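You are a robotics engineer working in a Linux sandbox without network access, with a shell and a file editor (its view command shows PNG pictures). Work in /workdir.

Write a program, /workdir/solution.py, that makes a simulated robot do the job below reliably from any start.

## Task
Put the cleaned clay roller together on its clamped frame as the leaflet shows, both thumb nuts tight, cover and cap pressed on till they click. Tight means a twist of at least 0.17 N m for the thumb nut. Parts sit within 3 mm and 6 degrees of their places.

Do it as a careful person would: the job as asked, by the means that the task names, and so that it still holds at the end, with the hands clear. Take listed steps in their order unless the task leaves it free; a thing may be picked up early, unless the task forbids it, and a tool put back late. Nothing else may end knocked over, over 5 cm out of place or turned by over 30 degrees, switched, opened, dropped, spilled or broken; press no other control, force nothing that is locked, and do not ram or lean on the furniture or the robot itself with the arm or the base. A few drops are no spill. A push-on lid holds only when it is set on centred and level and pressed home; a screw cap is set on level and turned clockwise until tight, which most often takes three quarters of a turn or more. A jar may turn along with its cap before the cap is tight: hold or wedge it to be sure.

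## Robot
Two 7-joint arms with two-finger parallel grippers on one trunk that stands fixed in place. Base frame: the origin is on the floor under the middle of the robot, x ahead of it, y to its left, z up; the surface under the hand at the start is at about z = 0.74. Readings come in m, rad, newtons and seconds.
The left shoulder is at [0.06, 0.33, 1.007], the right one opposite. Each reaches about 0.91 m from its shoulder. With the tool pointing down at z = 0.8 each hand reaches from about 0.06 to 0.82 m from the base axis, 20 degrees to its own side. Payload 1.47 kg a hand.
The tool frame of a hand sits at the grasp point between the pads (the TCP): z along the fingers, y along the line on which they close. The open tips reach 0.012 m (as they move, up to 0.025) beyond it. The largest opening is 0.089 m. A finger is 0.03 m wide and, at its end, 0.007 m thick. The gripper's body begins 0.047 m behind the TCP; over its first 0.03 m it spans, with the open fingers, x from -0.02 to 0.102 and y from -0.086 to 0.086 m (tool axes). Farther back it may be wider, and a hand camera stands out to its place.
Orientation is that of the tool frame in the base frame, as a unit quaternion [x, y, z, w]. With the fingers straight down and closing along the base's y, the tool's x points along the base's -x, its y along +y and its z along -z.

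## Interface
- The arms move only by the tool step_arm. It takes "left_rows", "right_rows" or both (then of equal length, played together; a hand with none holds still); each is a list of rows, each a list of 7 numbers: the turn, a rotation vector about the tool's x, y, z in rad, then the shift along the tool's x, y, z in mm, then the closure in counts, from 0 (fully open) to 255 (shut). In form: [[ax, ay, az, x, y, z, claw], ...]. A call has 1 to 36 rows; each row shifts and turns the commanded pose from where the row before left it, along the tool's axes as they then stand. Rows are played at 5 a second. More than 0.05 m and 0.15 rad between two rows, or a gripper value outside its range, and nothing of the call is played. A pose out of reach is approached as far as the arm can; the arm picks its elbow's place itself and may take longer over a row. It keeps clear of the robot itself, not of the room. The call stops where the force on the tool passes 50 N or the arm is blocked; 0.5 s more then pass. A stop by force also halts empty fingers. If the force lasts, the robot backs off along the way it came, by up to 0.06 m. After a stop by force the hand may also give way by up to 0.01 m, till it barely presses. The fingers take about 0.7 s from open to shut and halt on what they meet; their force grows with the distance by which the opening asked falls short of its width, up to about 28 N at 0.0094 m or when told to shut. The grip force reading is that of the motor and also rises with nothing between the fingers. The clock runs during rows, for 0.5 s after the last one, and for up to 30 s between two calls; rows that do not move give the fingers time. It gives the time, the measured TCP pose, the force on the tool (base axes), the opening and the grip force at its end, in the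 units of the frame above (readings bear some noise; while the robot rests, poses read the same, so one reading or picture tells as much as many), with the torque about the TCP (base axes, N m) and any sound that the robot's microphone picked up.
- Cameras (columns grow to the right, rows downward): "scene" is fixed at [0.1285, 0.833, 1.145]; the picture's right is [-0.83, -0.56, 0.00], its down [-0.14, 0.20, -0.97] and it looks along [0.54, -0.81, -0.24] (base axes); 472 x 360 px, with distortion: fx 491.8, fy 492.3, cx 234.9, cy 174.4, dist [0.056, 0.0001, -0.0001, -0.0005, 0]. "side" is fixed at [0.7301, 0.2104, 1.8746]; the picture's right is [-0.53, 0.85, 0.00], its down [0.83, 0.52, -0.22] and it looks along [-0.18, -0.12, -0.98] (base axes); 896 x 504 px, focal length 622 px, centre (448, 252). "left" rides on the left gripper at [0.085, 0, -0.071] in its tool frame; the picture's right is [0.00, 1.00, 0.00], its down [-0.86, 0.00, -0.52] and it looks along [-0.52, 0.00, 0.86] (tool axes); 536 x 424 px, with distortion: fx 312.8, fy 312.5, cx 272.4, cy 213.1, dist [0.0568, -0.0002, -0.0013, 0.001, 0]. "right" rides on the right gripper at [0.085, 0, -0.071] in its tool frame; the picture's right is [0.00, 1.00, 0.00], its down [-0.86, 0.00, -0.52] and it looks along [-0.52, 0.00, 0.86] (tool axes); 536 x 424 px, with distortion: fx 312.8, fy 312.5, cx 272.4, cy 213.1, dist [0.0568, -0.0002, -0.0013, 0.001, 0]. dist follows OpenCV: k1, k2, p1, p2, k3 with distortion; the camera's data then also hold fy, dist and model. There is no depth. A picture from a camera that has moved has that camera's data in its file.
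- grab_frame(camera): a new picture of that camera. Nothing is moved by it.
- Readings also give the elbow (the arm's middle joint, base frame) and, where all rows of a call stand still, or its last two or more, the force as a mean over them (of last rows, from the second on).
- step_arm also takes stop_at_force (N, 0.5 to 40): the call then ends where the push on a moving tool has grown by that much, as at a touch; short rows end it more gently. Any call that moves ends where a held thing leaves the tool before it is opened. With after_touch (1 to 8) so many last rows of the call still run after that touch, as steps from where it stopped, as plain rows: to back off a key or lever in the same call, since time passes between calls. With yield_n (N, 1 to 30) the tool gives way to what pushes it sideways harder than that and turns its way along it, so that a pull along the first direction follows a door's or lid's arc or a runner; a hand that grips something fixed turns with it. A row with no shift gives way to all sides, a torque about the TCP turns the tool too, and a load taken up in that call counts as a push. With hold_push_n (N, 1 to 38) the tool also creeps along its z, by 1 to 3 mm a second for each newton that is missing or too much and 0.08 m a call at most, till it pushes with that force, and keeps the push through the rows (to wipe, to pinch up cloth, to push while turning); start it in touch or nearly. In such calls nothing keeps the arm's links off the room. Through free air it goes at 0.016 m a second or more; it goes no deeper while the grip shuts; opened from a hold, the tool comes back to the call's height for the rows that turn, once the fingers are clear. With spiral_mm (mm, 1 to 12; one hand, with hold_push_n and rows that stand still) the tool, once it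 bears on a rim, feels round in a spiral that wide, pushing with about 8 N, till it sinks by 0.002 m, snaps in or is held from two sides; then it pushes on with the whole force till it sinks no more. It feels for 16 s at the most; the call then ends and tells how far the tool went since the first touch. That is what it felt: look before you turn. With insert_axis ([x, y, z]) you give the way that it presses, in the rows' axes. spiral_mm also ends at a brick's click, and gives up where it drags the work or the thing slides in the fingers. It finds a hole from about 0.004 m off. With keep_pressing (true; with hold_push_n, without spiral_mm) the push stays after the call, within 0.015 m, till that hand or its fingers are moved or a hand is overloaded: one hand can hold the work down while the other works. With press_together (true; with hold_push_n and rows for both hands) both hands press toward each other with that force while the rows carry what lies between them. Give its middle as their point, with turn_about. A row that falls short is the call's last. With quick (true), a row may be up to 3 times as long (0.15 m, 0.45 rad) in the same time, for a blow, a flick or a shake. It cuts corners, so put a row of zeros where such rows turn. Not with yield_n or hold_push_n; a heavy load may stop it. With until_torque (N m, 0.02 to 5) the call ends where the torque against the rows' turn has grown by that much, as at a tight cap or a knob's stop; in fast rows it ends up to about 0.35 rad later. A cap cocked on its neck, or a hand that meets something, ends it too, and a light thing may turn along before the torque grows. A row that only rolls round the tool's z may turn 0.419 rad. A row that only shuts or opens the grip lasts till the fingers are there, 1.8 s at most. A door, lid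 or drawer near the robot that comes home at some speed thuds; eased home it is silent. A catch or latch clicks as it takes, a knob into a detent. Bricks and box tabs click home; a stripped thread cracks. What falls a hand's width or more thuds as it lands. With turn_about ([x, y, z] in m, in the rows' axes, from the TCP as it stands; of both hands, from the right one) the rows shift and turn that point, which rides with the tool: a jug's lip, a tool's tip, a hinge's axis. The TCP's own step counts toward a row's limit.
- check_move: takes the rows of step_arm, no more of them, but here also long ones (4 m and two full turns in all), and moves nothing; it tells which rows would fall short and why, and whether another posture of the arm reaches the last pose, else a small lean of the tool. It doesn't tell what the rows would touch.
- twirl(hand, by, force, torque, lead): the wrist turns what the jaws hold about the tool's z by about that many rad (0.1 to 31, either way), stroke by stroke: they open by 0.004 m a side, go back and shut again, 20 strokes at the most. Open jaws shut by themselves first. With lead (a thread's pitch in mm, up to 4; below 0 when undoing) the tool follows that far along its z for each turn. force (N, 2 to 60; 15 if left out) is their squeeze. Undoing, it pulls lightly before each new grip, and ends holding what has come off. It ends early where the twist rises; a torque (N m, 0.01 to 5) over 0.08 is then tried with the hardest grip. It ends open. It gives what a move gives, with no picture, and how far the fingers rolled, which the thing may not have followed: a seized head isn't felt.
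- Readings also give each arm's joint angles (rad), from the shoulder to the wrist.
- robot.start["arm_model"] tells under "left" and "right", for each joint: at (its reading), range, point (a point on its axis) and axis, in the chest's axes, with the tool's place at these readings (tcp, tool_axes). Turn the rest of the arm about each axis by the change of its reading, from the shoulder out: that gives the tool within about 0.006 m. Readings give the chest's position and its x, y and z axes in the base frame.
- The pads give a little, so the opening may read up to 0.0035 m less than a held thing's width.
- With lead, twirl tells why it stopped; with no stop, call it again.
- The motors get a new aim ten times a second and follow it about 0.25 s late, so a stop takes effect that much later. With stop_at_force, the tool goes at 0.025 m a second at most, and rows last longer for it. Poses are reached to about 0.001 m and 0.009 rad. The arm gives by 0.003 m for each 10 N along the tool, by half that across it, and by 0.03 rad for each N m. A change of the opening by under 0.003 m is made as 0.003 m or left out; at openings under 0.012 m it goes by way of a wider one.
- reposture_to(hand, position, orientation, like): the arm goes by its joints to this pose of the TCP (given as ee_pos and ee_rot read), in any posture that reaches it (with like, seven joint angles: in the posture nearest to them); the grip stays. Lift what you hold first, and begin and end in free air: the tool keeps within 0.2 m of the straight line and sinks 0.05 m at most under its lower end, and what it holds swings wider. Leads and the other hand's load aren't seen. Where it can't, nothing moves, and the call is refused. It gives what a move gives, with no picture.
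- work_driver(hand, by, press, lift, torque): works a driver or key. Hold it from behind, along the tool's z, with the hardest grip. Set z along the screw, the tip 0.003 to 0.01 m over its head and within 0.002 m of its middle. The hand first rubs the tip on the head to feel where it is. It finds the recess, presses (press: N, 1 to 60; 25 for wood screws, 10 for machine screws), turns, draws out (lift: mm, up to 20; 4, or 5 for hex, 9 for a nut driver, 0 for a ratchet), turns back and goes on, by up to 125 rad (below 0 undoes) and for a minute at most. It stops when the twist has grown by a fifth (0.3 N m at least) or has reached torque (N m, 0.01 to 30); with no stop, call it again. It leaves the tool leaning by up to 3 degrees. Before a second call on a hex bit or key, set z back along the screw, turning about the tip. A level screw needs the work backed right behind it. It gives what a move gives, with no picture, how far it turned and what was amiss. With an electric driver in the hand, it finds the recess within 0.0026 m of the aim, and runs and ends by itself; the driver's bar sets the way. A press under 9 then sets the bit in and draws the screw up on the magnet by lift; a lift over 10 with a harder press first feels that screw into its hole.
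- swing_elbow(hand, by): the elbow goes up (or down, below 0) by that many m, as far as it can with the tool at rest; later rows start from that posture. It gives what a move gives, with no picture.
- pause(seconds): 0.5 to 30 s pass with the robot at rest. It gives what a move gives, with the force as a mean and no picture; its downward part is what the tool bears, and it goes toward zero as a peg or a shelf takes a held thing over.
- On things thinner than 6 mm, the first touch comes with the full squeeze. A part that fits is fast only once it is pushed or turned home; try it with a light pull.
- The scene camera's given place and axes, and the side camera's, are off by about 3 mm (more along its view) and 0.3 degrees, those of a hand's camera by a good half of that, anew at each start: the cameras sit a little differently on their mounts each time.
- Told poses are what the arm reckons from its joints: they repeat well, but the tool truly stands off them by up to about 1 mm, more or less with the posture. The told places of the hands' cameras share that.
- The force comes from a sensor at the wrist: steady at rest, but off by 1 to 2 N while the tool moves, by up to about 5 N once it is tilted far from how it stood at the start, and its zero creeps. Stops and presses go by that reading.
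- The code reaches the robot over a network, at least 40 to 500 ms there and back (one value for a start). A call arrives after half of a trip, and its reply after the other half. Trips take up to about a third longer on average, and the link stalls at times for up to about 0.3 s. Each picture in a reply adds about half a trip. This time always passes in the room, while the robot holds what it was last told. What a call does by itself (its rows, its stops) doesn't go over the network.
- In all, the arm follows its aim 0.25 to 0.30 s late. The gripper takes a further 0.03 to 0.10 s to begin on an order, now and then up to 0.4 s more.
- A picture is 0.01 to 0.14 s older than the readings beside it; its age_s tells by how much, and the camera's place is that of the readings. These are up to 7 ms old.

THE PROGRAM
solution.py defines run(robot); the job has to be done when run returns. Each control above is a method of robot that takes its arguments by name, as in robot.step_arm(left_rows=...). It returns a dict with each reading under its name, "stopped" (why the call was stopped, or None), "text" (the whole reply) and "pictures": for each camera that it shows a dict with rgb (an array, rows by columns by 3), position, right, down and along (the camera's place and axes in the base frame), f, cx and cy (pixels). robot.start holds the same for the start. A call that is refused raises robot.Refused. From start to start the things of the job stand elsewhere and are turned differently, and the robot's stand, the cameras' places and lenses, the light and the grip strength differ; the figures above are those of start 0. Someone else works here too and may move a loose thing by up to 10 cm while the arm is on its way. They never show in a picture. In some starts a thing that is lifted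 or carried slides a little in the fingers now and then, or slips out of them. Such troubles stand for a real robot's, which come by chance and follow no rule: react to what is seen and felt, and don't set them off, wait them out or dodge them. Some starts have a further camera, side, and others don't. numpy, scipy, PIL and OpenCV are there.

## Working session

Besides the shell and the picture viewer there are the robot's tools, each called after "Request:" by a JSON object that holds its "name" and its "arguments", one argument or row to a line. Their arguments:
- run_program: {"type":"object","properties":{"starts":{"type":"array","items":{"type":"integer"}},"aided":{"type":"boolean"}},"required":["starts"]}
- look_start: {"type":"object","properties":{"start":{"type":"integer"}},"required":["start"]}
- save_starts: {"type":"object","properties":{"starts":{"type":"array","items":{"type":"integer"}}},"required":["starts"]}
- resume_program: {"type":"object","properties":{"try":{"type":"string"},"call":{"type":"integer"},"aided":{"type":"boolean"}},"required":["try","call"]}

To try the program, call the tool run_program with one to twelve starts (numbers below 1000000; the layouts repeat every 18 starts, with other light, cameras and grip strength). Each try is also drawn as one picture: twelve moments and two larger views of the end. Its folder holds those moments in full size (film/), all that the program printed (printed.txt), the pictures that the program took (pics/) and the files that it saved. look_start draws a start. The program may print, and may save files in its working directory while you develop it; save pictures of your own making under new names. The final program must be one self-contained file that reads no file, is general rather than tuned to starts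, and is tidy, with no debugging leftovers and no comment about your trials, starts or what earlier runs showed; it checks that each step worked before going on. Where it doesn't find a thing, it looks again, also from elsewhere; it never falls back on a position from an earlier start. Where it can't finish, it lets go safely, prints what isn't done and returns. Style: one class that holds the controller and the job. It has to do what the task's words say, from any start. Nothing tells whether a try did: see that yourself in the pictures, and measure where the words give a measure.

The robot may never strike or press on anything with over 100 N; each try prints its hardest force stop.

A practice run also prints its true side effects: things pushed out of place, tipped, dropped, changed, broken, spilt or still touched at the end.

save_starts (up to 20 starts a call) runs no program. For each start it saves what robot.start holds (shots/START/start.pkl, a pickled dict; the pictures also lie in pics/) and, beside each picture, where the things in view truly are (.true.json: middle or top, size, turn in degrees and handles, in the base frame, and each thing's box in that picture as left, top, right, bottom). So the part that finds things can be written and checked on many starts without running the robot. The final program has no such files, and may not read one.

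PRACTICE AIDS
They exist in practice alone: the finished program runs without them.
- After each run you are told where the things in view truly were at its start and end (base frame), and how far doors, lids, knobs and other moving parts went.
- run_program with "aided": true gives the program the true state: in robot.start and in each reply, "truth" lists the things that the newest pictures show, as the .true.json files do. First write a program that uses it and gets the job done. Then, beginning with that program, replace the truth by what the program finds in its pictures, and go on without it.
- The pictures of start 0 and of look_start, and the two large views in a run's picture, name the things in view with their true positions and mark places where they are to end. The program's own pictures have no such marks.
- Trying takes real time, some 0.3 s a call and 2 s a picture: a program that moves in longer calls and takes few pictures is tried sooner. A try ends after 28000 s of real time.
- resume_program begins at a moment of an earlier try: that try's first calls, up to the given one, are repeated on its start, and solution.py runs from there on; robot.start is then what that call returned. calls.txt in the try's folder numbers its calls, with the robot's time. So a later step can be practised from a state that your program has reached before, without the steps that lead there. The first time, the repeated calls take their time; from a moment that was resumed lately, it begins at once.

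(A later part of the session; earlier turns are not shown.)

```bash
cd /workdir && cat src/a_head.py src/b_solid.py src/c_parts.py src/d_hand.py
```

```text
"""Assembles the clay roller on its clamped frame, in the order of the leaflet.

The hand cameras find each part by fitting a model of its edges to their pictures.
Grasps and paths are planned against these models and the arms' reach, and every
part is set in by feel and checked before the next one is fetched.

Lengths are in mm, angles in degrees unless named otherwise, poses are 4 x 4 matrices.
"""
import contextlib
import functools
import itertools
import re

import cv2
import numpy as np
from scipy.optimize import least_squares
from scipy.spatial.transform import Rotation

X, Y, Z = np.eye(3)


class Record:
    """A bundle of named values."""

    def __init__(self, **values):
        vars(self).update(values)


# ---------------------------------------------------------------- poses

def shift(x=0.0, y=0.0, z=0.0):
    pose = np.eye(4)
    pose[:3, 3] = x, y, z
    return pose


def turn(axis, degrees):
    pose = np.eye(4)
    pose[:3, :3] = cv2.Rodrigues(np.radians(degrees) * np.asarray(axis, float))[0]
    return pose


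def inverse(pose):
    result = np.eye(4)
    result[:3, :3] = pose[:3, :3].T
    result[:3, 3] = -pose[:3, :3].T @ pose[:3, 3]
    return result


def apply(pose, points):
    return np.asarray(points, float) @ pose[:3, :3].T + pose[:3, 3]


def unit(vectors):
    vectors = np.asarray(vectors, float)
    return vectors / np.maximum(np.linalg.norm(vectors, axis=-1, keepdims=True), 1e-12)


def nudged(pose, twist, centre):
    """The pose turned about centre by twist[3:] (degrees) and shifted by twist[:3]."""
    return shift(*(centre + twist[:3])) @ turn(twist[3:], 1) @ shift(*-centre) @ pose


def spin_between(a, b):
    """Rotation vector (rad, in the axes of a) that turns pose a into pose b."""
    return Rotation.from_matrix(a[:3, :3].T @ b[:3, :3]).as_rotvec()


def angle_between(a, b):
    return np.degrees(np.linalg.norm(spin_between(a, b)))


def distance(a, b):
    return np.linalg.norm(a[:3, 3] - b[:3, 3])


def apart(model, a, b):
    """How far the model's centre moves from one pose to the other."""
    return np.linalg.norm(apply(a, model.centre) - apply(b, model.centre))


def blend(a, b, share):
    pose = a @ turn(spin_between(a, b), np.degrees(share))
    pose[:3, 3] = a[:3, 3] + share * (b[:3, 3] - a[:3, 3])
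    return pose


def heading(pose):
    return np.degrees(np.arctan2(pose[1, 0], pose[0, 0]))


def lean(pose):
    return np.degrees(np.arccos(np.clip(pose[2, 2], -1, 1)))


def roll_of(pose):
    """How far a thing on its side has rolled about its z axis from where its x axis is level."""
    return np.degrees(np.arctan2(pose[2, 0], pose[2, 1])) if abs(pose[2, 2]) < 0.97 else 0.0


def wrapped(degrees, period=360):
    return (degrees + period / 2) % period - period / 2


def downward(yaw=0.0, pitch=0.0):
    """Tool axes with the fingers down, then pitched away from the camera and turned by yaw."""
    return turn(Z, yaw) @ turn(Y, 180 - pitch)


# ---------------------------------------------------------------- solid models

def ring(corners, start=0.0):
    angles = np.radians(start) + np.arange(corners) * 2 * np.pi / corners
    return np.c_[np.cos(angles), np.sin(angles)]


def oblong(length, width, radius=0.0):
    """Outline of a rectangle with rounded corners."""
    arc = ring(24)[:7 if radius else 1] * radius
    points = []
    for quarter, (sx, sy) in enumerate(((1, 1), (-1, 1), (-1, -1), (1, -1))):
        centre = sx * (length / 2 - radius), sy * (width / 2 - radius)
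        points += list(arc @ turn(Z, 90 * quarter)[:2, :2].T + centre)
    return np.array(points)


def solid(outline, profile, colour=None, at=(0, 0)):
    """An outline stacked along z by a profile of (scale, z); without a colour it is a hole."""
    outline = np.asarray(outline, float)
    dense = np.concatenate([np.linspace(a, b, 40, endpoint=False)
                            for a, b in zip(outline, np.roll(outline, -1, 0))])
    angles = np.linspace(-np.pi, np.pi, 1441)
    radii = np.interp(angles, np.arctan2(dense[:, 1], dense[:, 0]), np.hypot(*dense.T),
                      period=2 * np.pi)
    return Record(outline=outline, profile=np.array(profile, float), colour=colour,
                  at=np.array(at, float), radii=radii)


def turned(profile, colour=None, at=(0, 0)):
    return solid(ring(40), profile, colour, at)


def slab(outline, bottom, top, colour=None, at=(0, 0)):
    return solid(outline, [(1, bottom), (1, top)], colour, at)


def within(body, points):
    scale, height = body.profile.T
    result = (points[:, 2] > height[0]) & (points[:, 2] < height[-1])
    x, y = (points[result, :2] - body.at).T
    rim = body.radii[np.rint((np.arctan2(y, x) + np.pi) * 720 / np.pi).astype(int)]
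    result[result] = np.hypot(x, y) < rim * np.interp(points[result, 2], height, scale)
    return result


def inside(solids, points):
    flat = points.reshape(-1, 3)
    filled = np.zeros(len(flat), bool)
    for body in solids:
        if body.colour:
            filled |= within(body, flat)
    for body in solids:
        if not body.colour:
            filled[filled] = ~within(body, flat[filled])
    return filled.reshape(points.shape[:-1])


def edges_of(body, spacing):
    """Rows of (point, direction, normal on one side, normal on the other) along all edges."""
    rings = np.array([np.c_[body.outline * scale + body.at, np.full(len(body.outline), z)]
                      for scale, z in body.profile])
    along = np.roll(rings, -1, 1) - rings
    rise = np.diff(rings + along / 2, axis=0)
    faces = unit(np.cross(along[:-1] + along[1:], rise)) * (1 if body.colour else -1)
    caps = np.tile(Z, (1, len(body.outline), 1))
    stacked = np.concatenate([-caps, faces, caps])
    level = np.stack([rings, along, stacked[:-1], stacked[1:]], -2).reshape(-1, 4, 3)
    upright = np.stack([rings[:-1], np.diff(rings, axis=0), np.roll(faces, 1, 1), faces], -2)
    lines = np.concatenate([level, upright.reshape(-1, 4, 3)])
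    lengths = np.linalg.norm(lines[:, 1], axis=1)
    counts = np.ceil(lengths / spacing).astype(int)
    rows = np.repeat(lines, counts, axis=0)
    rows[:, 0] += rows[:, 1] * np.concatenate([(np.arange(n) + 0.5) / n for n in counts if n])[:, None]
    rows[:, 1] = unit(rows[:, 1])
    return rows


def thinned(points, spacing):
    return points[np.unique(np.floor(points / spacing), axis=0, return_index=True)[1]]


def build(solids, name, colour, symmetry, spacing=1.5, twins=(0,), stances=((0, 0),), bands=(), weight=0.0):
    """A model: its edges, and a skin of surface points with their normals and colours. It repeats
    every symmetry degrees (0 if it is round), and looks much the same at the headings in twins.
    A weight (N) is given where it can swing the part between the pads."""
    edges = np.concatenate([edges_of(body, spacing) for body in solids])
    outward = unit(edges[:, 2] + edges[:, 3])
    edges = edges[~inside(solids, edges[:, 0] + 0.3 * outward)
                  & inside(solids, edges[:, 0] - 0.3 * outward)]
    low, high = edges[:, 0].min(0), edges[:, 0].max(0)
    axes = [np.linspace(a + 0.4, b - 0.4, int((b - a) / spacing) + 2) for a, b in zip(low, high)]
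    grid = np.stack(np.meshgrid(*axes, indexing='ij'), -1).reshape(-1, 3)
    grid = grid[inside(solids, grid)]
    around = np.concatenate([np.eye(3), -np.eye(3)])
    bare = ~inside(solids, grid[:, None] + spacing * around)
    skin, normals = grid[bare.any(1)], unit(bare[bare.any(1)] @ around)
    colours = np.empty(len(skin), object)
    for body in solids:
        if body.colour:
            colours[within(body, skin)] = body.colour
    sharp = np.sum(edges[:, 2] * edges[:, 3], 1) < 0.85
    cloud = thinned(np.concatenate([edges[:, 0], skin]), spacing)
    return Record(solids=solids, name=name, colour=colour, symmetry=symmetry, twins=twins, stances=stances,
                  bands=bands, edges=edges, sharp=sharp, skin=skin, normals=normals, colours=colours,
                  cloud=cloud, coarse=thinned(cloud, 6), low=low, high=high, weight=weight, balance=grid.mean(0),
                  centre=(low + high) / 2, radius=np.linalg.norm(high - low) / 2)


# ---------------------------------------------------------------- the parts

TABLE = 740.0
FRONT, BACK = (51.1, -12.5), (51.1, 12.5)
RODS = (-58.2, -13.0), (-4.1, 13.0)
SQUARE = oblong(1, 1)


def cheek_outline():
    wide, narrow = oblong(152, 65.7, 7), oblong(152, 53.6, 7)
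    taper = np.array([(28.6, 32.85), (15.8, 26.8)])
    return np.concatenate([wide[:7], taper, narrow[7:21], taper[::-1] * (1, -1), wide[21:]])


def teeth_outline():
    tooth = np.array([(9.7, -1.5), (14.3, -0.6), (14.3, 0.6), (9.7, 1.5)])
    return np.concatenate([tooth @ turn(Z, 30 * k)[:2, :2].T for k in range(12)])


def hole(radius, bottom, top, at=(0, 0)):
    return turned([(radius, bottom), (radius, top)], None, at)


def band(width, bottom, top, spins=None, at=(0, 0)):
    """A stretch of a part that the pads can hold; spins lists the headings, if not all will do."""
    return Record(width=width, bottom=bottom, top=top, spins=spins, at=at)


def roller(name, length):
    return build([turned([(3.5, 0), (5, 2), (5, 15), (10.4, 15), (11, 15.6), (11, 113.4), (10.4, 114), (5, 114),
                          (5, 125)], 'steel'),
                  solid(SQUARE, [(7, 125), (7, length - 4), (3.6, length)], 'steel')],
                 name, 'steel', 90, 2.0, stances=[LYING], bands=[band(22, 96, 114), band(22, 52, 84)], weight=2.8)


# A stance is a tilt and the heading of the side that the part is tipped onto.
UPRIGHT, LYING, INVERTED = (0, 0), (90, 0), (180, 0)

FRAME = build([slab(oblong(240, 119.5), 0.3, 11.3, 'wood'), slab(cheek_outline(), 11.3, 29.5, 'green')]
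              + [hole(8, 18, 29.5, at) for at in (FRONT, BACK)]
              + [turned([(4, 29.5), (4, 162), (2.5, 165.5)], 'steel', at) for at in RODS]
              + [slab(oblong(34, 20), 11.3, 33.5, 'black', (u, 0)) for u in (-88.5, 88.5)]
              + [solid(ring(6, 30), [(6.1, 33.5), (6.1, 38.2)], 'steel', (u, 0)) for u in (-92, 92)],
              'frame', 'green', 360, 2.5, twins=(0, 180))
BOARD = build([slab(oblong(195, 159.4), 0.3, 20.3, 'wood')], 'parts board', 'wood', 180, 3.5)
SHEET = build([slab(oblong(422, 304), -2, 0, 'paper', (0, 152))], 'leaflet', 'paper', 360, 5.0)
BUSH = build([turned([(7.1, 0), (7.1, 9.4), (9.55, 9.4), (9.55, 17)], 'brass'), hole(5.8, 0, 17)],
             'bush', 'brass', 0, stances=[UPRIGHT, INVERTED, (75, 0), LYING],
             bands=[band(19, 9.4, 17), band(14.2, 0, 9.4)])
ROLLERS = LONG_ROLLER, SHORT_ROLLER = roller('long roller', 167), roller('short roller', 144)
TUBE = build([turned([(7.8, 0), (7.8, 108.6)], 'black'), hole(4.5, 0, 108.6)], 'spacer tube', 'black', 0, 2.0,
             stances=[UPRIGHT, LYING], bands=[band(15.6, 87, 108.6)])
PLATE = build([slab(cheek_outline(), 0.4, 11.2, 'green')]
              + [hole(5.7, 0.4, 11.2, at) for at in (FRONT, BACK)] + [hole(4.6, 0.4, 11.2, at) for at in RODS],
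              'side plate', 'green', 360, 2.0, twins=(0, 180),
              bands=[band(width, 0, 12, (0, 180), (u, 0)) for width, u in ((54, -3), (54, -40), (66, 48))])
NUT = build([turned([(7.7, 0), (7.7, 5.2), (12.1, 5.2), (12.1, 16)], 'brass'), hole(4.9, 0, 16)],
            'thumb nut', 'brass', 0, stances=[UPRIGHT, INVERTED, LYING, (50, 0)], bands=[band(24.5, 5.2, 16)])
GEAR = build([slab(teeth_outline(), 0, 6.3, 'ivory'), turned([(9, 6.3), (9, 15.8)], 'ivory'),
              slab(7.7 * SQUARE, 0, 15.8)], 'gear', 'ivory', 90, twins=(0, 30, 60),
             stances=[UPRIGHT, INVERTED, (119, 0)], bands=[band(18, 7, 16), band(28.4, 0, 6.3)])
COVER = build([slab(oblong(37, 62, 5), 0, 20.6, 'pink'), slab(oblong(33, 58, 3), 0, 18.4),
               hole(5.8, 18.3, 20.6, (0, -12.6))], 'cover', 'pink', 360, twins=(0, 180),
              stances=[UPRIGHT, INVERTED, (90, 90), (90, 270), LYING, (90, 180)],
              bands=[band(37, 7, 21, (90, 270)), band(62, 7, 21, (0, 180))])
CRANK = build([turned([(9.55, 0), (9.55, 9)], 'steel'), slab(oblong(63, 10), 0, 4.8, 'steel', (31.5, 0)),
               turned([(7.9, 4.8), (8.9, 7.5), (8.9, 38.5), (6, 42.8)], 'brown', (54, 0)), slab(8.2 * SQUARE, 0, 9)],
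              'crank', 'brown', 360, stances=[UPRIGHT, LYING, (90, 180)],
              bands=[band(19, 0, 9, (0, 180)), band(17.8, 12, 38, at=(54, 0))])
CAP = build([turned([(8.9, 0), (8.9, 13.7), (6, 16.8)], 'black'), hole(5.5, 0, 14)],
            'cap', 'black', 0, stances=[UPRIGHT, INVERTED, LYING], bands=[band(18, 2, 14)])

# Where parts stand on the parts board, in its axes or in those turned by a half turn.
SLOTS = {LONG_ROLLER: [(64.7, 50, 6)], SHORT_ROLLER: [(-2.2, 50, 6)], TUBE: [(-69.6, 50, 21), (-69.6, -50, 21)],
         BUSH: [(64.7, -50, 10.9), (-2.2, -50, 10.9)]}


def step(model, at, height, entry, yaw=0.0, fixing=None):
    """A part's seat on the frame, how far above it the part first engages, and what makes it fast.
    That sets how far the fingers may be skew to the part's axis."""
    return Record(model=model, seat=shift(*at, height) @ turn(Z, yaw), entry=entry, fixing=fixing,
                  skew={'thread': 0, 'click': 16}.get(fixing, 90))


LEAFLET = [step(BUSH, BACK, 21.5, 9, fixing='push'), step(BUSH, FRONT, 21.5, 9, fixing='push'),
           step(LONG_ROLLER, FRONT, 23, 15), step(SHORT_ROLLER, BACK, 23, 165, yaw=15),
           step(TUBE, RODS[1], 30, 136), step(TUBE, RODS[0], 30, 136),
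           step(PLATE, (0, 0), 138.5, 51),
           step(NUT, RODS[1], 151, 15, fixing='thread'), step(NUT, RODS[0], 151, 15, fixing='thread'),
           step(GEAR, FRONT, 151, 39), step(GEAR, BACK, 151, 16, yaw=15),
           step(COVER, (FRONT[0], 0), 151, 39, fixing='click'),
           step(CRANK, FRONT, 172, 18),
           step(CAP, FRONT, 181, 9, fixing='click')]
UNSCREWED = 8.0  # how far above its seat a thumb nut meets the thread
THREAD_TURNS = 25.0  # a thumb nut that gets tight in fewer radians is not down on the plate


# ---------------------------------------------------------------- the hand

OPEN = 88.8
SLACK, SNUG = 9.0, 5.0  # the fingers open this much wider than the part, or at least that much
HOVER = 55.0  # the hand stops this far above a grasp to look
EASY, REGRASP = 7.0, 4.0  # the cost of a grasp that needs no second thought, and of setting a part down again
CAMERA_MOUNT = shift(85.0, 0, -70.5) @ turn(Y, -31.13) @ turn(Z, 90)
HAND_GROUPS = (slice(0, 4), 1.0), (slice(4, 10), 2.0), (slice(10, None), 2.5)  # boxes, and the room they need
SIGHT = unit((-0.29, 0, 0.957))  # a line of sight, in tool axes, that passes well clear of the fingers


def tip_reach(opening):
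    """How far the fingertips stand beyond the TCP; their linkage swings on a circle."""
    return np.sqrt(55.0 ** 2 - (opening / 2 - 8.9) ** 2) - 30.0


def hand_boxes(opening):
    """Boxes (low corner, high corner) in tool axes that enclose the hand; the pads come first."""
    w, tip = opening / 2, tip_reach(opening)
    finger = [((-16, w, tip - 40), (16, w + 7, tip)),
              ((-9, w + 7, tip - 42), (9, w + 13, tip - 10)),
              ((-15, min(w + 3, 16), -50), (15, w + 20, tip - 40)),
              ((-8, w + 20, tip - 60), (8, w + 34, tip - 46)),
              ((-8, w + 20, tip - 100), (8, min(w + 53, 88), tip - 58))]
    boxes = []
    for (x0, y0, z0), (x1, y1, z1) in finger:
        boxes += [((x0, y0, z0), (x1, y1, z1)), ((x0, -y1, z0), (x1, -y0, z1))]
    boxes += [((-25, -55, -80), (34, 55, -46)), ((-32, -55, -120), (36, 55, -80)),
              ((-38, -55, -180), (38, 55, -120)), ((-59, -18, -121), (-30, 18, -79)),
              ((36, -6, -128), (76, 6, -94)), ((73, -16, -102), (113, 16, -64))]
    return np.array(boxes, float)


def cropped(points, low, high):
    for axis in (2, 0, 1):
        points = points.compress((points[:, axis] > low[axis]) & (points[:, axis] < high[axis]), 0)
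    return points


def box_gaps(boxes, points):
    """Signed distance from each box (rows) to each point (columns)."""
    x, y, z = (np.maximum(boxes[:, :1, k] - points[:, k], points[:, k] - boxes[:, 1:, k]) for k in range(3))
    outside = np.sqrt(np.maximum(x, 0) ** 2 + np.maximum(y, 0) ** 2 + np.maximum(z, 0) ** 2)
    return outside + np.minimum(np.maximum(np.maximum(x, y), z), 0)


def table_room(tools, opening):
    """Gaps (8 at most) from the fingers, their links and the hand's body to the table, each by its scale."""
    boxes, up = hand_boxes(opening), tools[..., 2, :3]
    gaps = tools[..., 2, 3:] - (TABLE - 1) + up @ boxes.mean(1).T - np.abs(up) @ np.ptp(boxes, axis=1).T / 2
    return np.stack([gaps[..., group].min(-1, initial=8 * scale) / scale for group, scale in HAND_GROUPS], -1)


def hand_room(tool, opening, cloud, least):
    """The same gaps, to the table or the cloud; None if one is under the least."""
    boxes, gaps = hand_boxes(opening), table_room(tool, opening)
    middles, halves = apply(tool, boxes.mean(1)), np.ptp(boxes, axis=1) @ np.abs(tool[:3, :3]).T / 2
    for index, (group, scale) in enumerate(HAND_GROUPS):
        if gaps.min() >= least:
            near = cropped(cloud, (middles - halves)[group].min(0) - 8 * scale,
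                           (middles + halves)[group].max(0) + 8 * scale)
            near = cropped(apply(inverse(tool), near), boxes[group, 0].min(0) - 8 * scale,
                           boxes[group, 1].max(0) + 8 * scale)
            gaps[index] = box_gaps(boxes[group], near).min(initial=gaps[index] * scale) / scale
    return gaps if gaps.min() >= least else None


def crowding(gaps):
    """A cost that rises as the hand's gaps narrow."""
    return np.sum(np.where(gaps < 1.2, np.inf, 4 / np.maximum(gaps, 1.2) - 0.5), -1)


def fills(model, grasp, opening):
    """Whether the part, held in this way, is as wide between the pads as they are apart."""
    tip = tip_reach(opening)
    between = cropped(apply(inverse(grasp), model.cloud), (-15, -45, tip - 38), (15, 45, tip - 1))
    return -2.5 < 2 * np.abs(between[:, 1]).max(initial=0) - opening < 4.5


def behind_boxes(boxes, eye, points):
    """Which points a box hides from the eye."""
    rays = points - eye
    spans = (boxes[:, :, None] - eye) / np.where(np.abs(rays) < 1e-9, 1e-9, rays)
    enter, leave = spans.min(1).max(2), spans.max(1).min(2)
    return ((enter < leave) & (enter > 0) & (enter < 1)).any(0)


@functools.cache
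def holds(model):
    """The ways to hold this part: their widths, costs, skews and levers (from the pads to the centre of gravity),
    and for each the tool's poses (in the part's axes) that its symmetry makes alike.
    A hold far from the part's axis is wholly skew, since a push would tip the part."""
    period, found = model.symmetry or 15, []
    alike = np.array([turn(Z, spin) for spin in range(0, 360, period)])
    for rank, stretch in enumerate(model.bands):
        spine = np.linspace((*stretch.at, stretch.bottom), (*stretch.at, stretch.top), 30)
        tip, length, boxes = tip_reach(stretch.width), stretch.top - stretch.bottom, hand_boxes(stretch.width + 4)
        axes = np.array([shift(*spine.mean(0)) @ turn(Z, spin) for spin in stretch.spins or range(0, period, 15)])
        for pitch, aside, depth in itertools.product(range(-165, 181, 15), (0, -5, 5, -10, 10),
                                                     (0, 1.25, 2.5, 4, 6, 9, 12)):
            grasps = axes @ downward(0, pitch) @ shift(-aside, 0, depth - tip)
            x, _, z = apply(inverse(grasps[0]), spine).T
            touch = np.clip((tip - z - 0.5) / 2.5, 0, 1) * np.clip((15 - np.abs(x)) / 3, 0, 1)
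            contact = length * touch.mean()
            if contact > 2.5:
                cost = rank + (aside / 10) ** 2 + 2.5 * max(min(length - 1.75, 14) / contact - 1, 0) + 0.02 * depth
                skew = abs(pitch) + abs(aside) / 10 if abs(stretch.at[0]) < 10 else 180
                lever = model.balance - np.average(spine, 0, touch)
                clear = [box_gaps(boxes, apply(inverse(grasp), model.cloud)).min() > 1.2
                         for grasp in grasps[:None if period == 360 else 1]]
                found += [(stretch.width, cost, skew, lever @ grasp[:3, :3], alike @ grasp)
                          for grasp in grasps[np.resize(clear, len(grasps))]]
    return Record(**dict(zip(('widths', 'costs', 'skews', 'levers', 'grasps'), map(np.array, zip(*found)))))


def swing_cost(model, tools):
    """For all holds, with the tool at these poses, a cost that rises as the part's weight would swing it."""
    return (model.weight * np.cross(holds(model).levers[:, None], tools[..., 2, :3])[..., 1] / 35) ** 4


def tilt_cost(tools):
    """A cost that rises as the fingers leave the vertical, or close along a slope."""
    slope, tilt = np.abs(tools[..., 2, 1]), np.degrees(np.arccos(np.clip(-tools[..., 2, 2], -1, 1)))
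    return np.where((tilt < 66) & (slope < 0.35), 0.25 * (tilt / 15) ** 1.5 + 20 * slope ** 2, np.inf)


def best_leg(source, target):
    """The cheapest hand and hold to take a part from one station to another."""
    while True:
        costs = source.costs + target.costs
        side, hold = np.unravel_index(np.argmin(costs), costs.shape)
        rough = [station for station in (target, source) if hold not in station.grasps]
        if not rough or costs[side, hold] == np.inf:
            return Record(cost=costs[side, hold], side=side, hold=hold)
        rough[0].work_out(hold)


def link(start, levels, seat, direct):
    """Gives the start and each stopover the station to go on to, on a lower level, and the cost of the way ahead."""
    targets, options = [seat], [seat.costs]
    for level in (*levels, [start]):
        if start in level and not direct:
            options[0] = seat.costs + np.inf
        least, choice = np.min(options, 0), np.argmin(options, 0)
        for stop in level:
            costs = stop.rest.costs + least
            stop.following, stop.ahead = targets[choice.flat[np.argmin(costs)]], costs.min()
        targets += level
        options += [stop.costs + stop.ahead + stop.toll for stop in level]


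# ---------------------------------------------------------------- the arm

HANDS = 'left', 'right'
MIDDLE = np.array([430.0, 0, 0])  # of both arms' reach
ARM_LENGTH, WRIST_BACK, WRIST_ASIDE = 649.0, 247.0, 76.0


def wrist_of(shoulder, tools):
    """The wrist's centre, and the twist of its last joint (0 with the camera facing away)."""
    axes = tools[..., :3, :3]
    flange = tools[..., :3, 3] - WRIST_BACK * axes[..., 2]
    away = unit(np.einsum('...i,...ij', flange - shoulder, axes) * (1, 1, 0))
    return (flange - WRIST_ASIDE * np.einsum('...ij,...j', axes, away),
            -np.degrees(np.arctan2(away[..., 1], away[..., 0])))


def tool_at(shoulder, position, axis, twist):
    """The tool's pose at this position, pointing along axis, with that twist of the wrist."""
    across = unit(np.cross(axis, position - shoulder))
    pose = shift(*position)
    pose[:3, :3] = np.c_[np.cross(across, axis), across, axis]
    return pose @ turn(Z, twist)


def slack_of(shoulder, tools):
    """How much farther the arm could stretch."""
    return ARM_LENGTH - np.linalg.norm(wrist_of(shoulder, tools)[0] - shoulder, axis=-1)


def strain(shoulder, tools):
    """A cost that rises toward the limits of the arm's reach and of its wrist."""
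    slack, twist = slack_of(shoulder, tools), np.abs(wrist_of(shoulder, tools)[1])
    excess = np.maximum([45 - slack, 4 * (18 - slack), slack - 430, twist - 130], 0)
    return np.where((slack > 6) & (slack < 500) & (twist < 166), np.sum((excess / 25) ** 2, 0), np.inf)


def arm_room(shoulder, tool, cloud):
    """The gap between the cloud and the wrist or the forearm, taken at its lowest."""
    wrist = wrist_of(shoulder, tool)[0]
    spine = np.r_[np.linspace(tool[:3, 3] - 190 * tool[:3, 2], tool[:3, 3] - WRIST_BACK * tool[:3, 2], 2),
                  np.linspace(wrist, (wrist + shoulder) / 2, 7)]
    high = cloud[cloud[:, 2] > spine[:, 2].min() - 80]
    return np.linalg.norm(high - spine[:, None], axis=2).min(initial=spine[:, 2].min() - TABLE) - 55


def eased(path, stride=45.0):
    """Poses along path(0 to 1), one for each row, starting and ending gently."""
    fine = [path(share) for share in np.linspace(0, 1, 13)]
    effort = 12 * max(max(distance(a, b) / stride, angle_between(a, b) / 7.5) for a, b in zip(fine, fine[1:]))
    return [path(s * s * (3 - 2 * s)) for s in np.linspace(0, 1, int(1.5 * effort) + 3)[1:]]


def straight(start, goal, stride=45.0):
    return eased(lambda share: blend(start, goal, share), stride)


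def rows_along(poses, claw):
    return [[*map(float, spin_between(a, b)), *map(float, apply(inverse(a), b[:3, 3])), claw]
            for a, b in zip(poses, poses[1:])]
```

```bash
cd /workdir && cat src/e_see.py
```

```text
# ---------------------------------------------------------------- pictures

SWELL = 0.2  # how much larger or smaller than its model a part may look
EVIDENCE = 100  # how many independent measurements the edge points of one fit are worth


def told_camera(picture):
    pose = shift(*1000 * np.array(picture['position']))
    pose[:3, :3] = Rotation.from_matrix(np.c_[picture['right'], picture['down'], picture['along']]).as_matrix()
    return pose


def gradients(rgb, blur):
    """The picture smoothed, its colour gradients, and the brightness to measure them against."""
    smooth = cv2.GaussianBlur(np.asarray(rgb, np.float32), (0, 0), blur)
    return Record(rgb=smooth, level=cv2.GaussianBlur(smooth.mean(2), (0, 0), 2.0)[..., None] + 30,
                  slopes=[cv2.Scharr(smooth, -1, *order, scale=1 / 32) for order in ((1, 0), (0, 1))])


def make_shot(picture, tool, opening):
    """A hand camera's picture with its gradients, its lens and the state of the hand."""
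    lens = np.array([[picture['f'], 0, picture['cx']],
                     [0, picture.get('fy', picture['f']), picture['cy']], [0, 0, 1.0]])
    return Record(**vars(gradients(picture['rgb'], 0.7)), tool=tool, opening=opening, lens=lens,
                  dist=np.array(picture.get('dist', [0] * 5), float))


def project(shot, points):
    local = (points - shot.pose[:3, 3]) @ shot.pose[:3, :3]
    depth = np.maximum(local[..., 2], 1.0)
    x, y = np.clip(local[..., 0] / depth, -3, 3), np.clip(local[..., 1] / depth, -3, 3)
    k1, k2, p1, p2, k3 = shot.dist
    r = x * x + y * y
    gain = 1 + r * (k1 + r * (k2 + r * k3))
    u = x * gain + 2 * p1 * x * y + p2 * (r + 2 * x * x)
    v = y * gain + 2 * p2 * x * y + p1 * (r + 2 * y * y)
    return np.stack([u, v], -1) * shot.lens.diagonal()[:2] + shot.lens[:2, 2]


def on_level(shot, pixels, z):
    """Where the rays through these pixels meet the level plane at height z."""
    flat = cv2.undistortPoints(np.array(pixels, float).reshape(-1, 1, 2), shot.lens, shot.dist)[:, 0]
    rays = np.c_[flat, np.ones(len(flat))] @ shot.pose[:3, :3].T
    return shot.pose[:3, 3] + rays * ((z - shot.pose[2, 3]) / np.minimum(rays[:, 2:], -1e-3))


def sample(image, pixels):
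    flat = pixels.reshape(-1, 2).astype(np.float32)
    rows = np.resize(flat, (len(flat) // 1024 + 1, 1024, 2))
    values = cv2.remap(image, rows, None, cv2.INTER_LINEAR, borderMode=cv2.BORDER_REPLICATE)
    return values.reshape(-1, image.shape[2])[:len(flat)].reshape(pixels.shape[:-1] + image.shape[2:])


def in_view(shot, points, margin=0.5):
    """Which points lie in the picture and are not hidden by the fingers."""
    pixels = project(shot, points)
    seen = np.all((pixels > 3) & (pixels < np.array(shot.rgb.shape[1::-1]) - 4), 1)
    seen &= (points - shot.pose[:3, 3]) @ shot.pose[:3, 2] > 20
    to_tool = inverse(shot.tool)
    fingers = hand_boxes(shot.opening)[:-3] + np.array([[-margin], [margin]])
    seen[seen] = ~behind_boxes(fingers, apply(to_tool, shot.pose[:3, 3]), apply(to_tool, points[seen]))
    return seen


def hidden_by(model, pose, eye, points, start=0.6):
    """Which points the model, standing at this pose, hides from the eye."""
    to_model = inverse(pose)
    points = apply(to_model, points)
    rays = unit(apply(to_model, eye) - points)
    spans = (np.array([model.low, model.high])[:, None] - points) / np.where(rays == 0, 1e-9, rays)
    enter, leave = np.maximum(spans.min(0).max(1), start), spans.max(0).min(1)
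    hidden = enter < leave
    steps = enter[hidden, None] + (leave - enter)[hidden, None] * np.linspace(0, 1, 36) ** 1.6
    hidden[hidden] = inside(model.solids, points[hidden, None] + rays[hidden, None] * steps[..., None]).any(1)
    return hidden


def visible(shot, points, others):
    seen = in_view(shot, points)
    for model, pose in others:
        seen[seen] = ~hidden_by(model, pose, shot.pose[:3, 3], points[seen])
    return seen


def facing_edges(model, eye):
    """Points, directions and outward normals of the edges that the eye sees (model axes), and which are outlines."""
    facing = np.einsum('nkj,nj->nk', model.edges[:, 2:], eye - model.edges[:, 0]) > 0
    outline = facing[:, 0] != facing[:, 1]
    chosen = np.flatnonzero(outline | (model.sharp & facing[:, 0]))
    lifted = model.edges[chosen, 0] + 0.15 * (model.edges[chosen, 2] + model.edges[chosen, 3])
    chosen = chosen[~hidden_by(model, np.eye(4), eye, lifted)]
    return model.edges[chosen, 0], model.edges[chosen, 1], unit(model.edges[chosen, 2:].sum(1)), outline[chosen]


def facing_skin(model, eye, count=200):
    """Some of the surface points that the eye sees (model axes), and their colours."""
    chosen = np.flatnonzero(np.sum(model.normals * unit(eye - model.skin), 1) > 0.4)
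    chosen = np.random.default_rng(0).permutation(chosen)[:count]
    chosen = chosen[~hidden_by(model, np.eye(4), eye, model.skin[chosen] + 2.5 * model.normals[chosen])]
    return model.skin[chosen], model.colours[chosen]


def in_sight(facing, model, pose, shot, others=()):
    """Those of the model's facing edges or skin that show in the picture."""
    found = facing(model, apply(inverse(pose), shot.pose[:3, 3]))
    seen = visible(shot, apply(pose, found[0]), others)
    return [values[seen] for values in found]


def picture_normals(shot, points, directions):
    pixels = project(shot, points)
    along = unit(project(shot, points + 0.1 * directions) - pixels)
    return pixels, np.stack([along[..., 1], -along[..., 0]], -1)


def edge_strength(shot, pixels, normals):
    """The colour gradient across an edge with these normals, less a share of that along it."""
    dx, dy = (sample(slope, pixels) for slope in shot.slopes)
    across = np.linalg.norm(dx * normals[..., :1] + dy * normals[..., 1:], axis=-1)
    along = np.linalg.norm(dy * normals[..., :1] - dx * normals[..., 1:], axis=-1)
    return np.maximum(across - 0.7 * along, 0)


def nearest_edges(shot, pixels, normals, reach):
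    """For each pixel the offset, along its normal, of the likeliest edge, and its clearness (0 to 1)."""
    offsets = np.arange(-reach - 0.5, reach + 0.6, 0.5)
    strength = edge_strength(shot, pixels[:, None] + offsets[:, None] * normals[:, None], normals[:, None])
    before, here, after = strength[:, :-2], strength[:, 1:-1], strength[:, 2:]
    contrast = here / sample(shot.level, pixels)
    clearness = np.where((here >= before) & (here > after), contrast ** 2 / (contrast ** 2 + 0.04 ** 2), 0)
    best = np.argmax(clearness * np.exp(-0.8 * (offsets[1:-1] / reach) ** 2), 1)
    pick = np.arange(len(pixels)), best
    fine = 0.25 * (after - before)[pick] / np.maximum((2 * here - before - after)[pick], 1e-6)
    return offsets[1:-1][best] + np.clip(fine, -0.25, 0.25), clearness[pick]


def fit(model, pose, shots, spread, reaches=(5, 3, 2, 1.5), axes=np.eye(3), others=(), pivot=None):
    """Aligns the model's edges with the pictures'. spread tells how far the given pose may be off along and about
    the axes; blur and bevels may also swell or shrink the part. Returns the pose and the share of edges seen."""
    basis = np.c_[np.kron(np.eye(2), axes) * np.array(spread, float), np.zeros(6)]
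    centre = apply(pose, model.centre if pivot is None else pivot)
    state, support = np.zeros(7), 0.0
    for reach in reaches:
        current = nudged(pose, basis @ state, centre)
        slopes, offsets, weights, outlines = [], [], [], []
        for shot in shots:
            points, directions, outward, outline = in_sight(facing_edges, model, current, shot, others)
            if len(points) < 8:
                continue
            points, swell = apply(current, points + SWELL * state[6] * outward), SWELL * outward @ current[:3, :3].T
            pixels, normals = picture_normals(shot, points, directions @ current[:3, :3].T)
            offset, clearness = nearest_edges(shot, pixels, normals, reach)
            push = np.stack([np.sum((project(shot, points + 0.1 * axis) - pixels) * normals, 1) * 10
                             for axis in np.eye(3)], 1)
            lever = points - centre - (basis @ state)[:3]
            slopes.append(np.c_[np.c_[push, np.radians(np.cross(lever, push))] @ basis[:, :6], np.sum(push * swell, 1)])
            offsets.append(offset)
            weights.append(clearness)
            outlines.append(outline)
        if not slopes:
            return pose, 0.0
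        slopes, offsets, weights, outlines = map(np.concatenate, (slopes, offsets, weights, outlines))
        step = np.zeros(7)
        for scale in (reach, reach / 2, reach / 3, reach / 4):
            trust = weights / (1 + ((offsets - slopes @ step) / scale) ** 2) ** 2 * EVIDENCE / len(weights)
            step = np.linalg.solve(slopes.T @ (slopes * trust[:, None]) + np.eye(7),
                                   slopes.T @ (trust * offsets) - state)
        state += step
        support = np.average(weights * np.exp(-((offsets - slopes @ step) / 1.1) ** 2),
                             weights=np.where(outlines, 1.0, 0.5))
    return nudged(pose, basis @ state, centre), support


def finger_outline(opening):
    """Points and directions (tool axes) along the straight outlines of both fingers."""
    lines = [((16, 6.85, -4), (16, 6.85, -16)), ((15, 2.5, -1.15), (15, 6, -1.15)),
             ((11, 0.05, -0.95), (-11, 0.05, -0.95)), ((-14.65, 0.05, -5), (-14.65, 0.05, -34))]
    base = np.array([0, opening / 2, tip_reach(opening)])
    points = np.concatenate([np.linspace(a, b, 16) + base for a, b in lines])
    directions = np.repeat([unit(np.subtract(b, a)) for a, b in lines], 16, axis=0)
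    return (np.concatenate([points, points * (1, -1, 1)]),
            np.concatenate([directions, directions * (1, -1, 1)]))


def calibrate(shots):
    """The camera's true seat on the hand, from where the fingers show in its pictures.
    The last unknown is by how many pixels the lens's blur makes them look thinner."""
    spread = np.array([1.6, 1.6, 1.6, 0.16, 0.16, 0.16, 0.5])
    outlines = [finger_outline(shot.opening) for shot in shots]

    def camera(values):
        return Record(pose=nudged(CAMERA_MOUNT, values[:6], CAMERA_MOUNT[:3, 3]), lens=shots[0].lens,
                      dist=shots[0].dist)

    def misfit(values, points, found, normals, weights, scale):
        errors = np.sum((project(camera(values), points) - found) * normals, 1) + values[6]
        return np.r_[1.5 * weights * errors / np.sqrt(len(shots) * np.hypot(1, errors / scale)), values / spread]

    values = np.zeros(7)
    for reach in (14, 9, 5, 3, 2, 2):
        marks = []
        for shot, (points, directions) in zip(shots, outlines):
            pixels, normals = picture_normals(camera(values), points, directions)
            offsets, clearness = nearest_edges(shot, pixels, normals, reach)
            found = pixels + offsets[:, None] * normals
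            before, after = (sample(shot.rgb, found + side * normals).max(1) for side in (-2.5, 2.5))
            dark_on_light = np.minimum(before, after) < 0.6 * np.maximum(before, after)
            marks.append((points, found, normals * np.sign(after - before)[:, None], clearness * dark_on_light))
        values = least_squares(misfit, values, args=(*map(np.concatenate, zip(*marks)), reach / 8)).x
    return camera(values).pose
```

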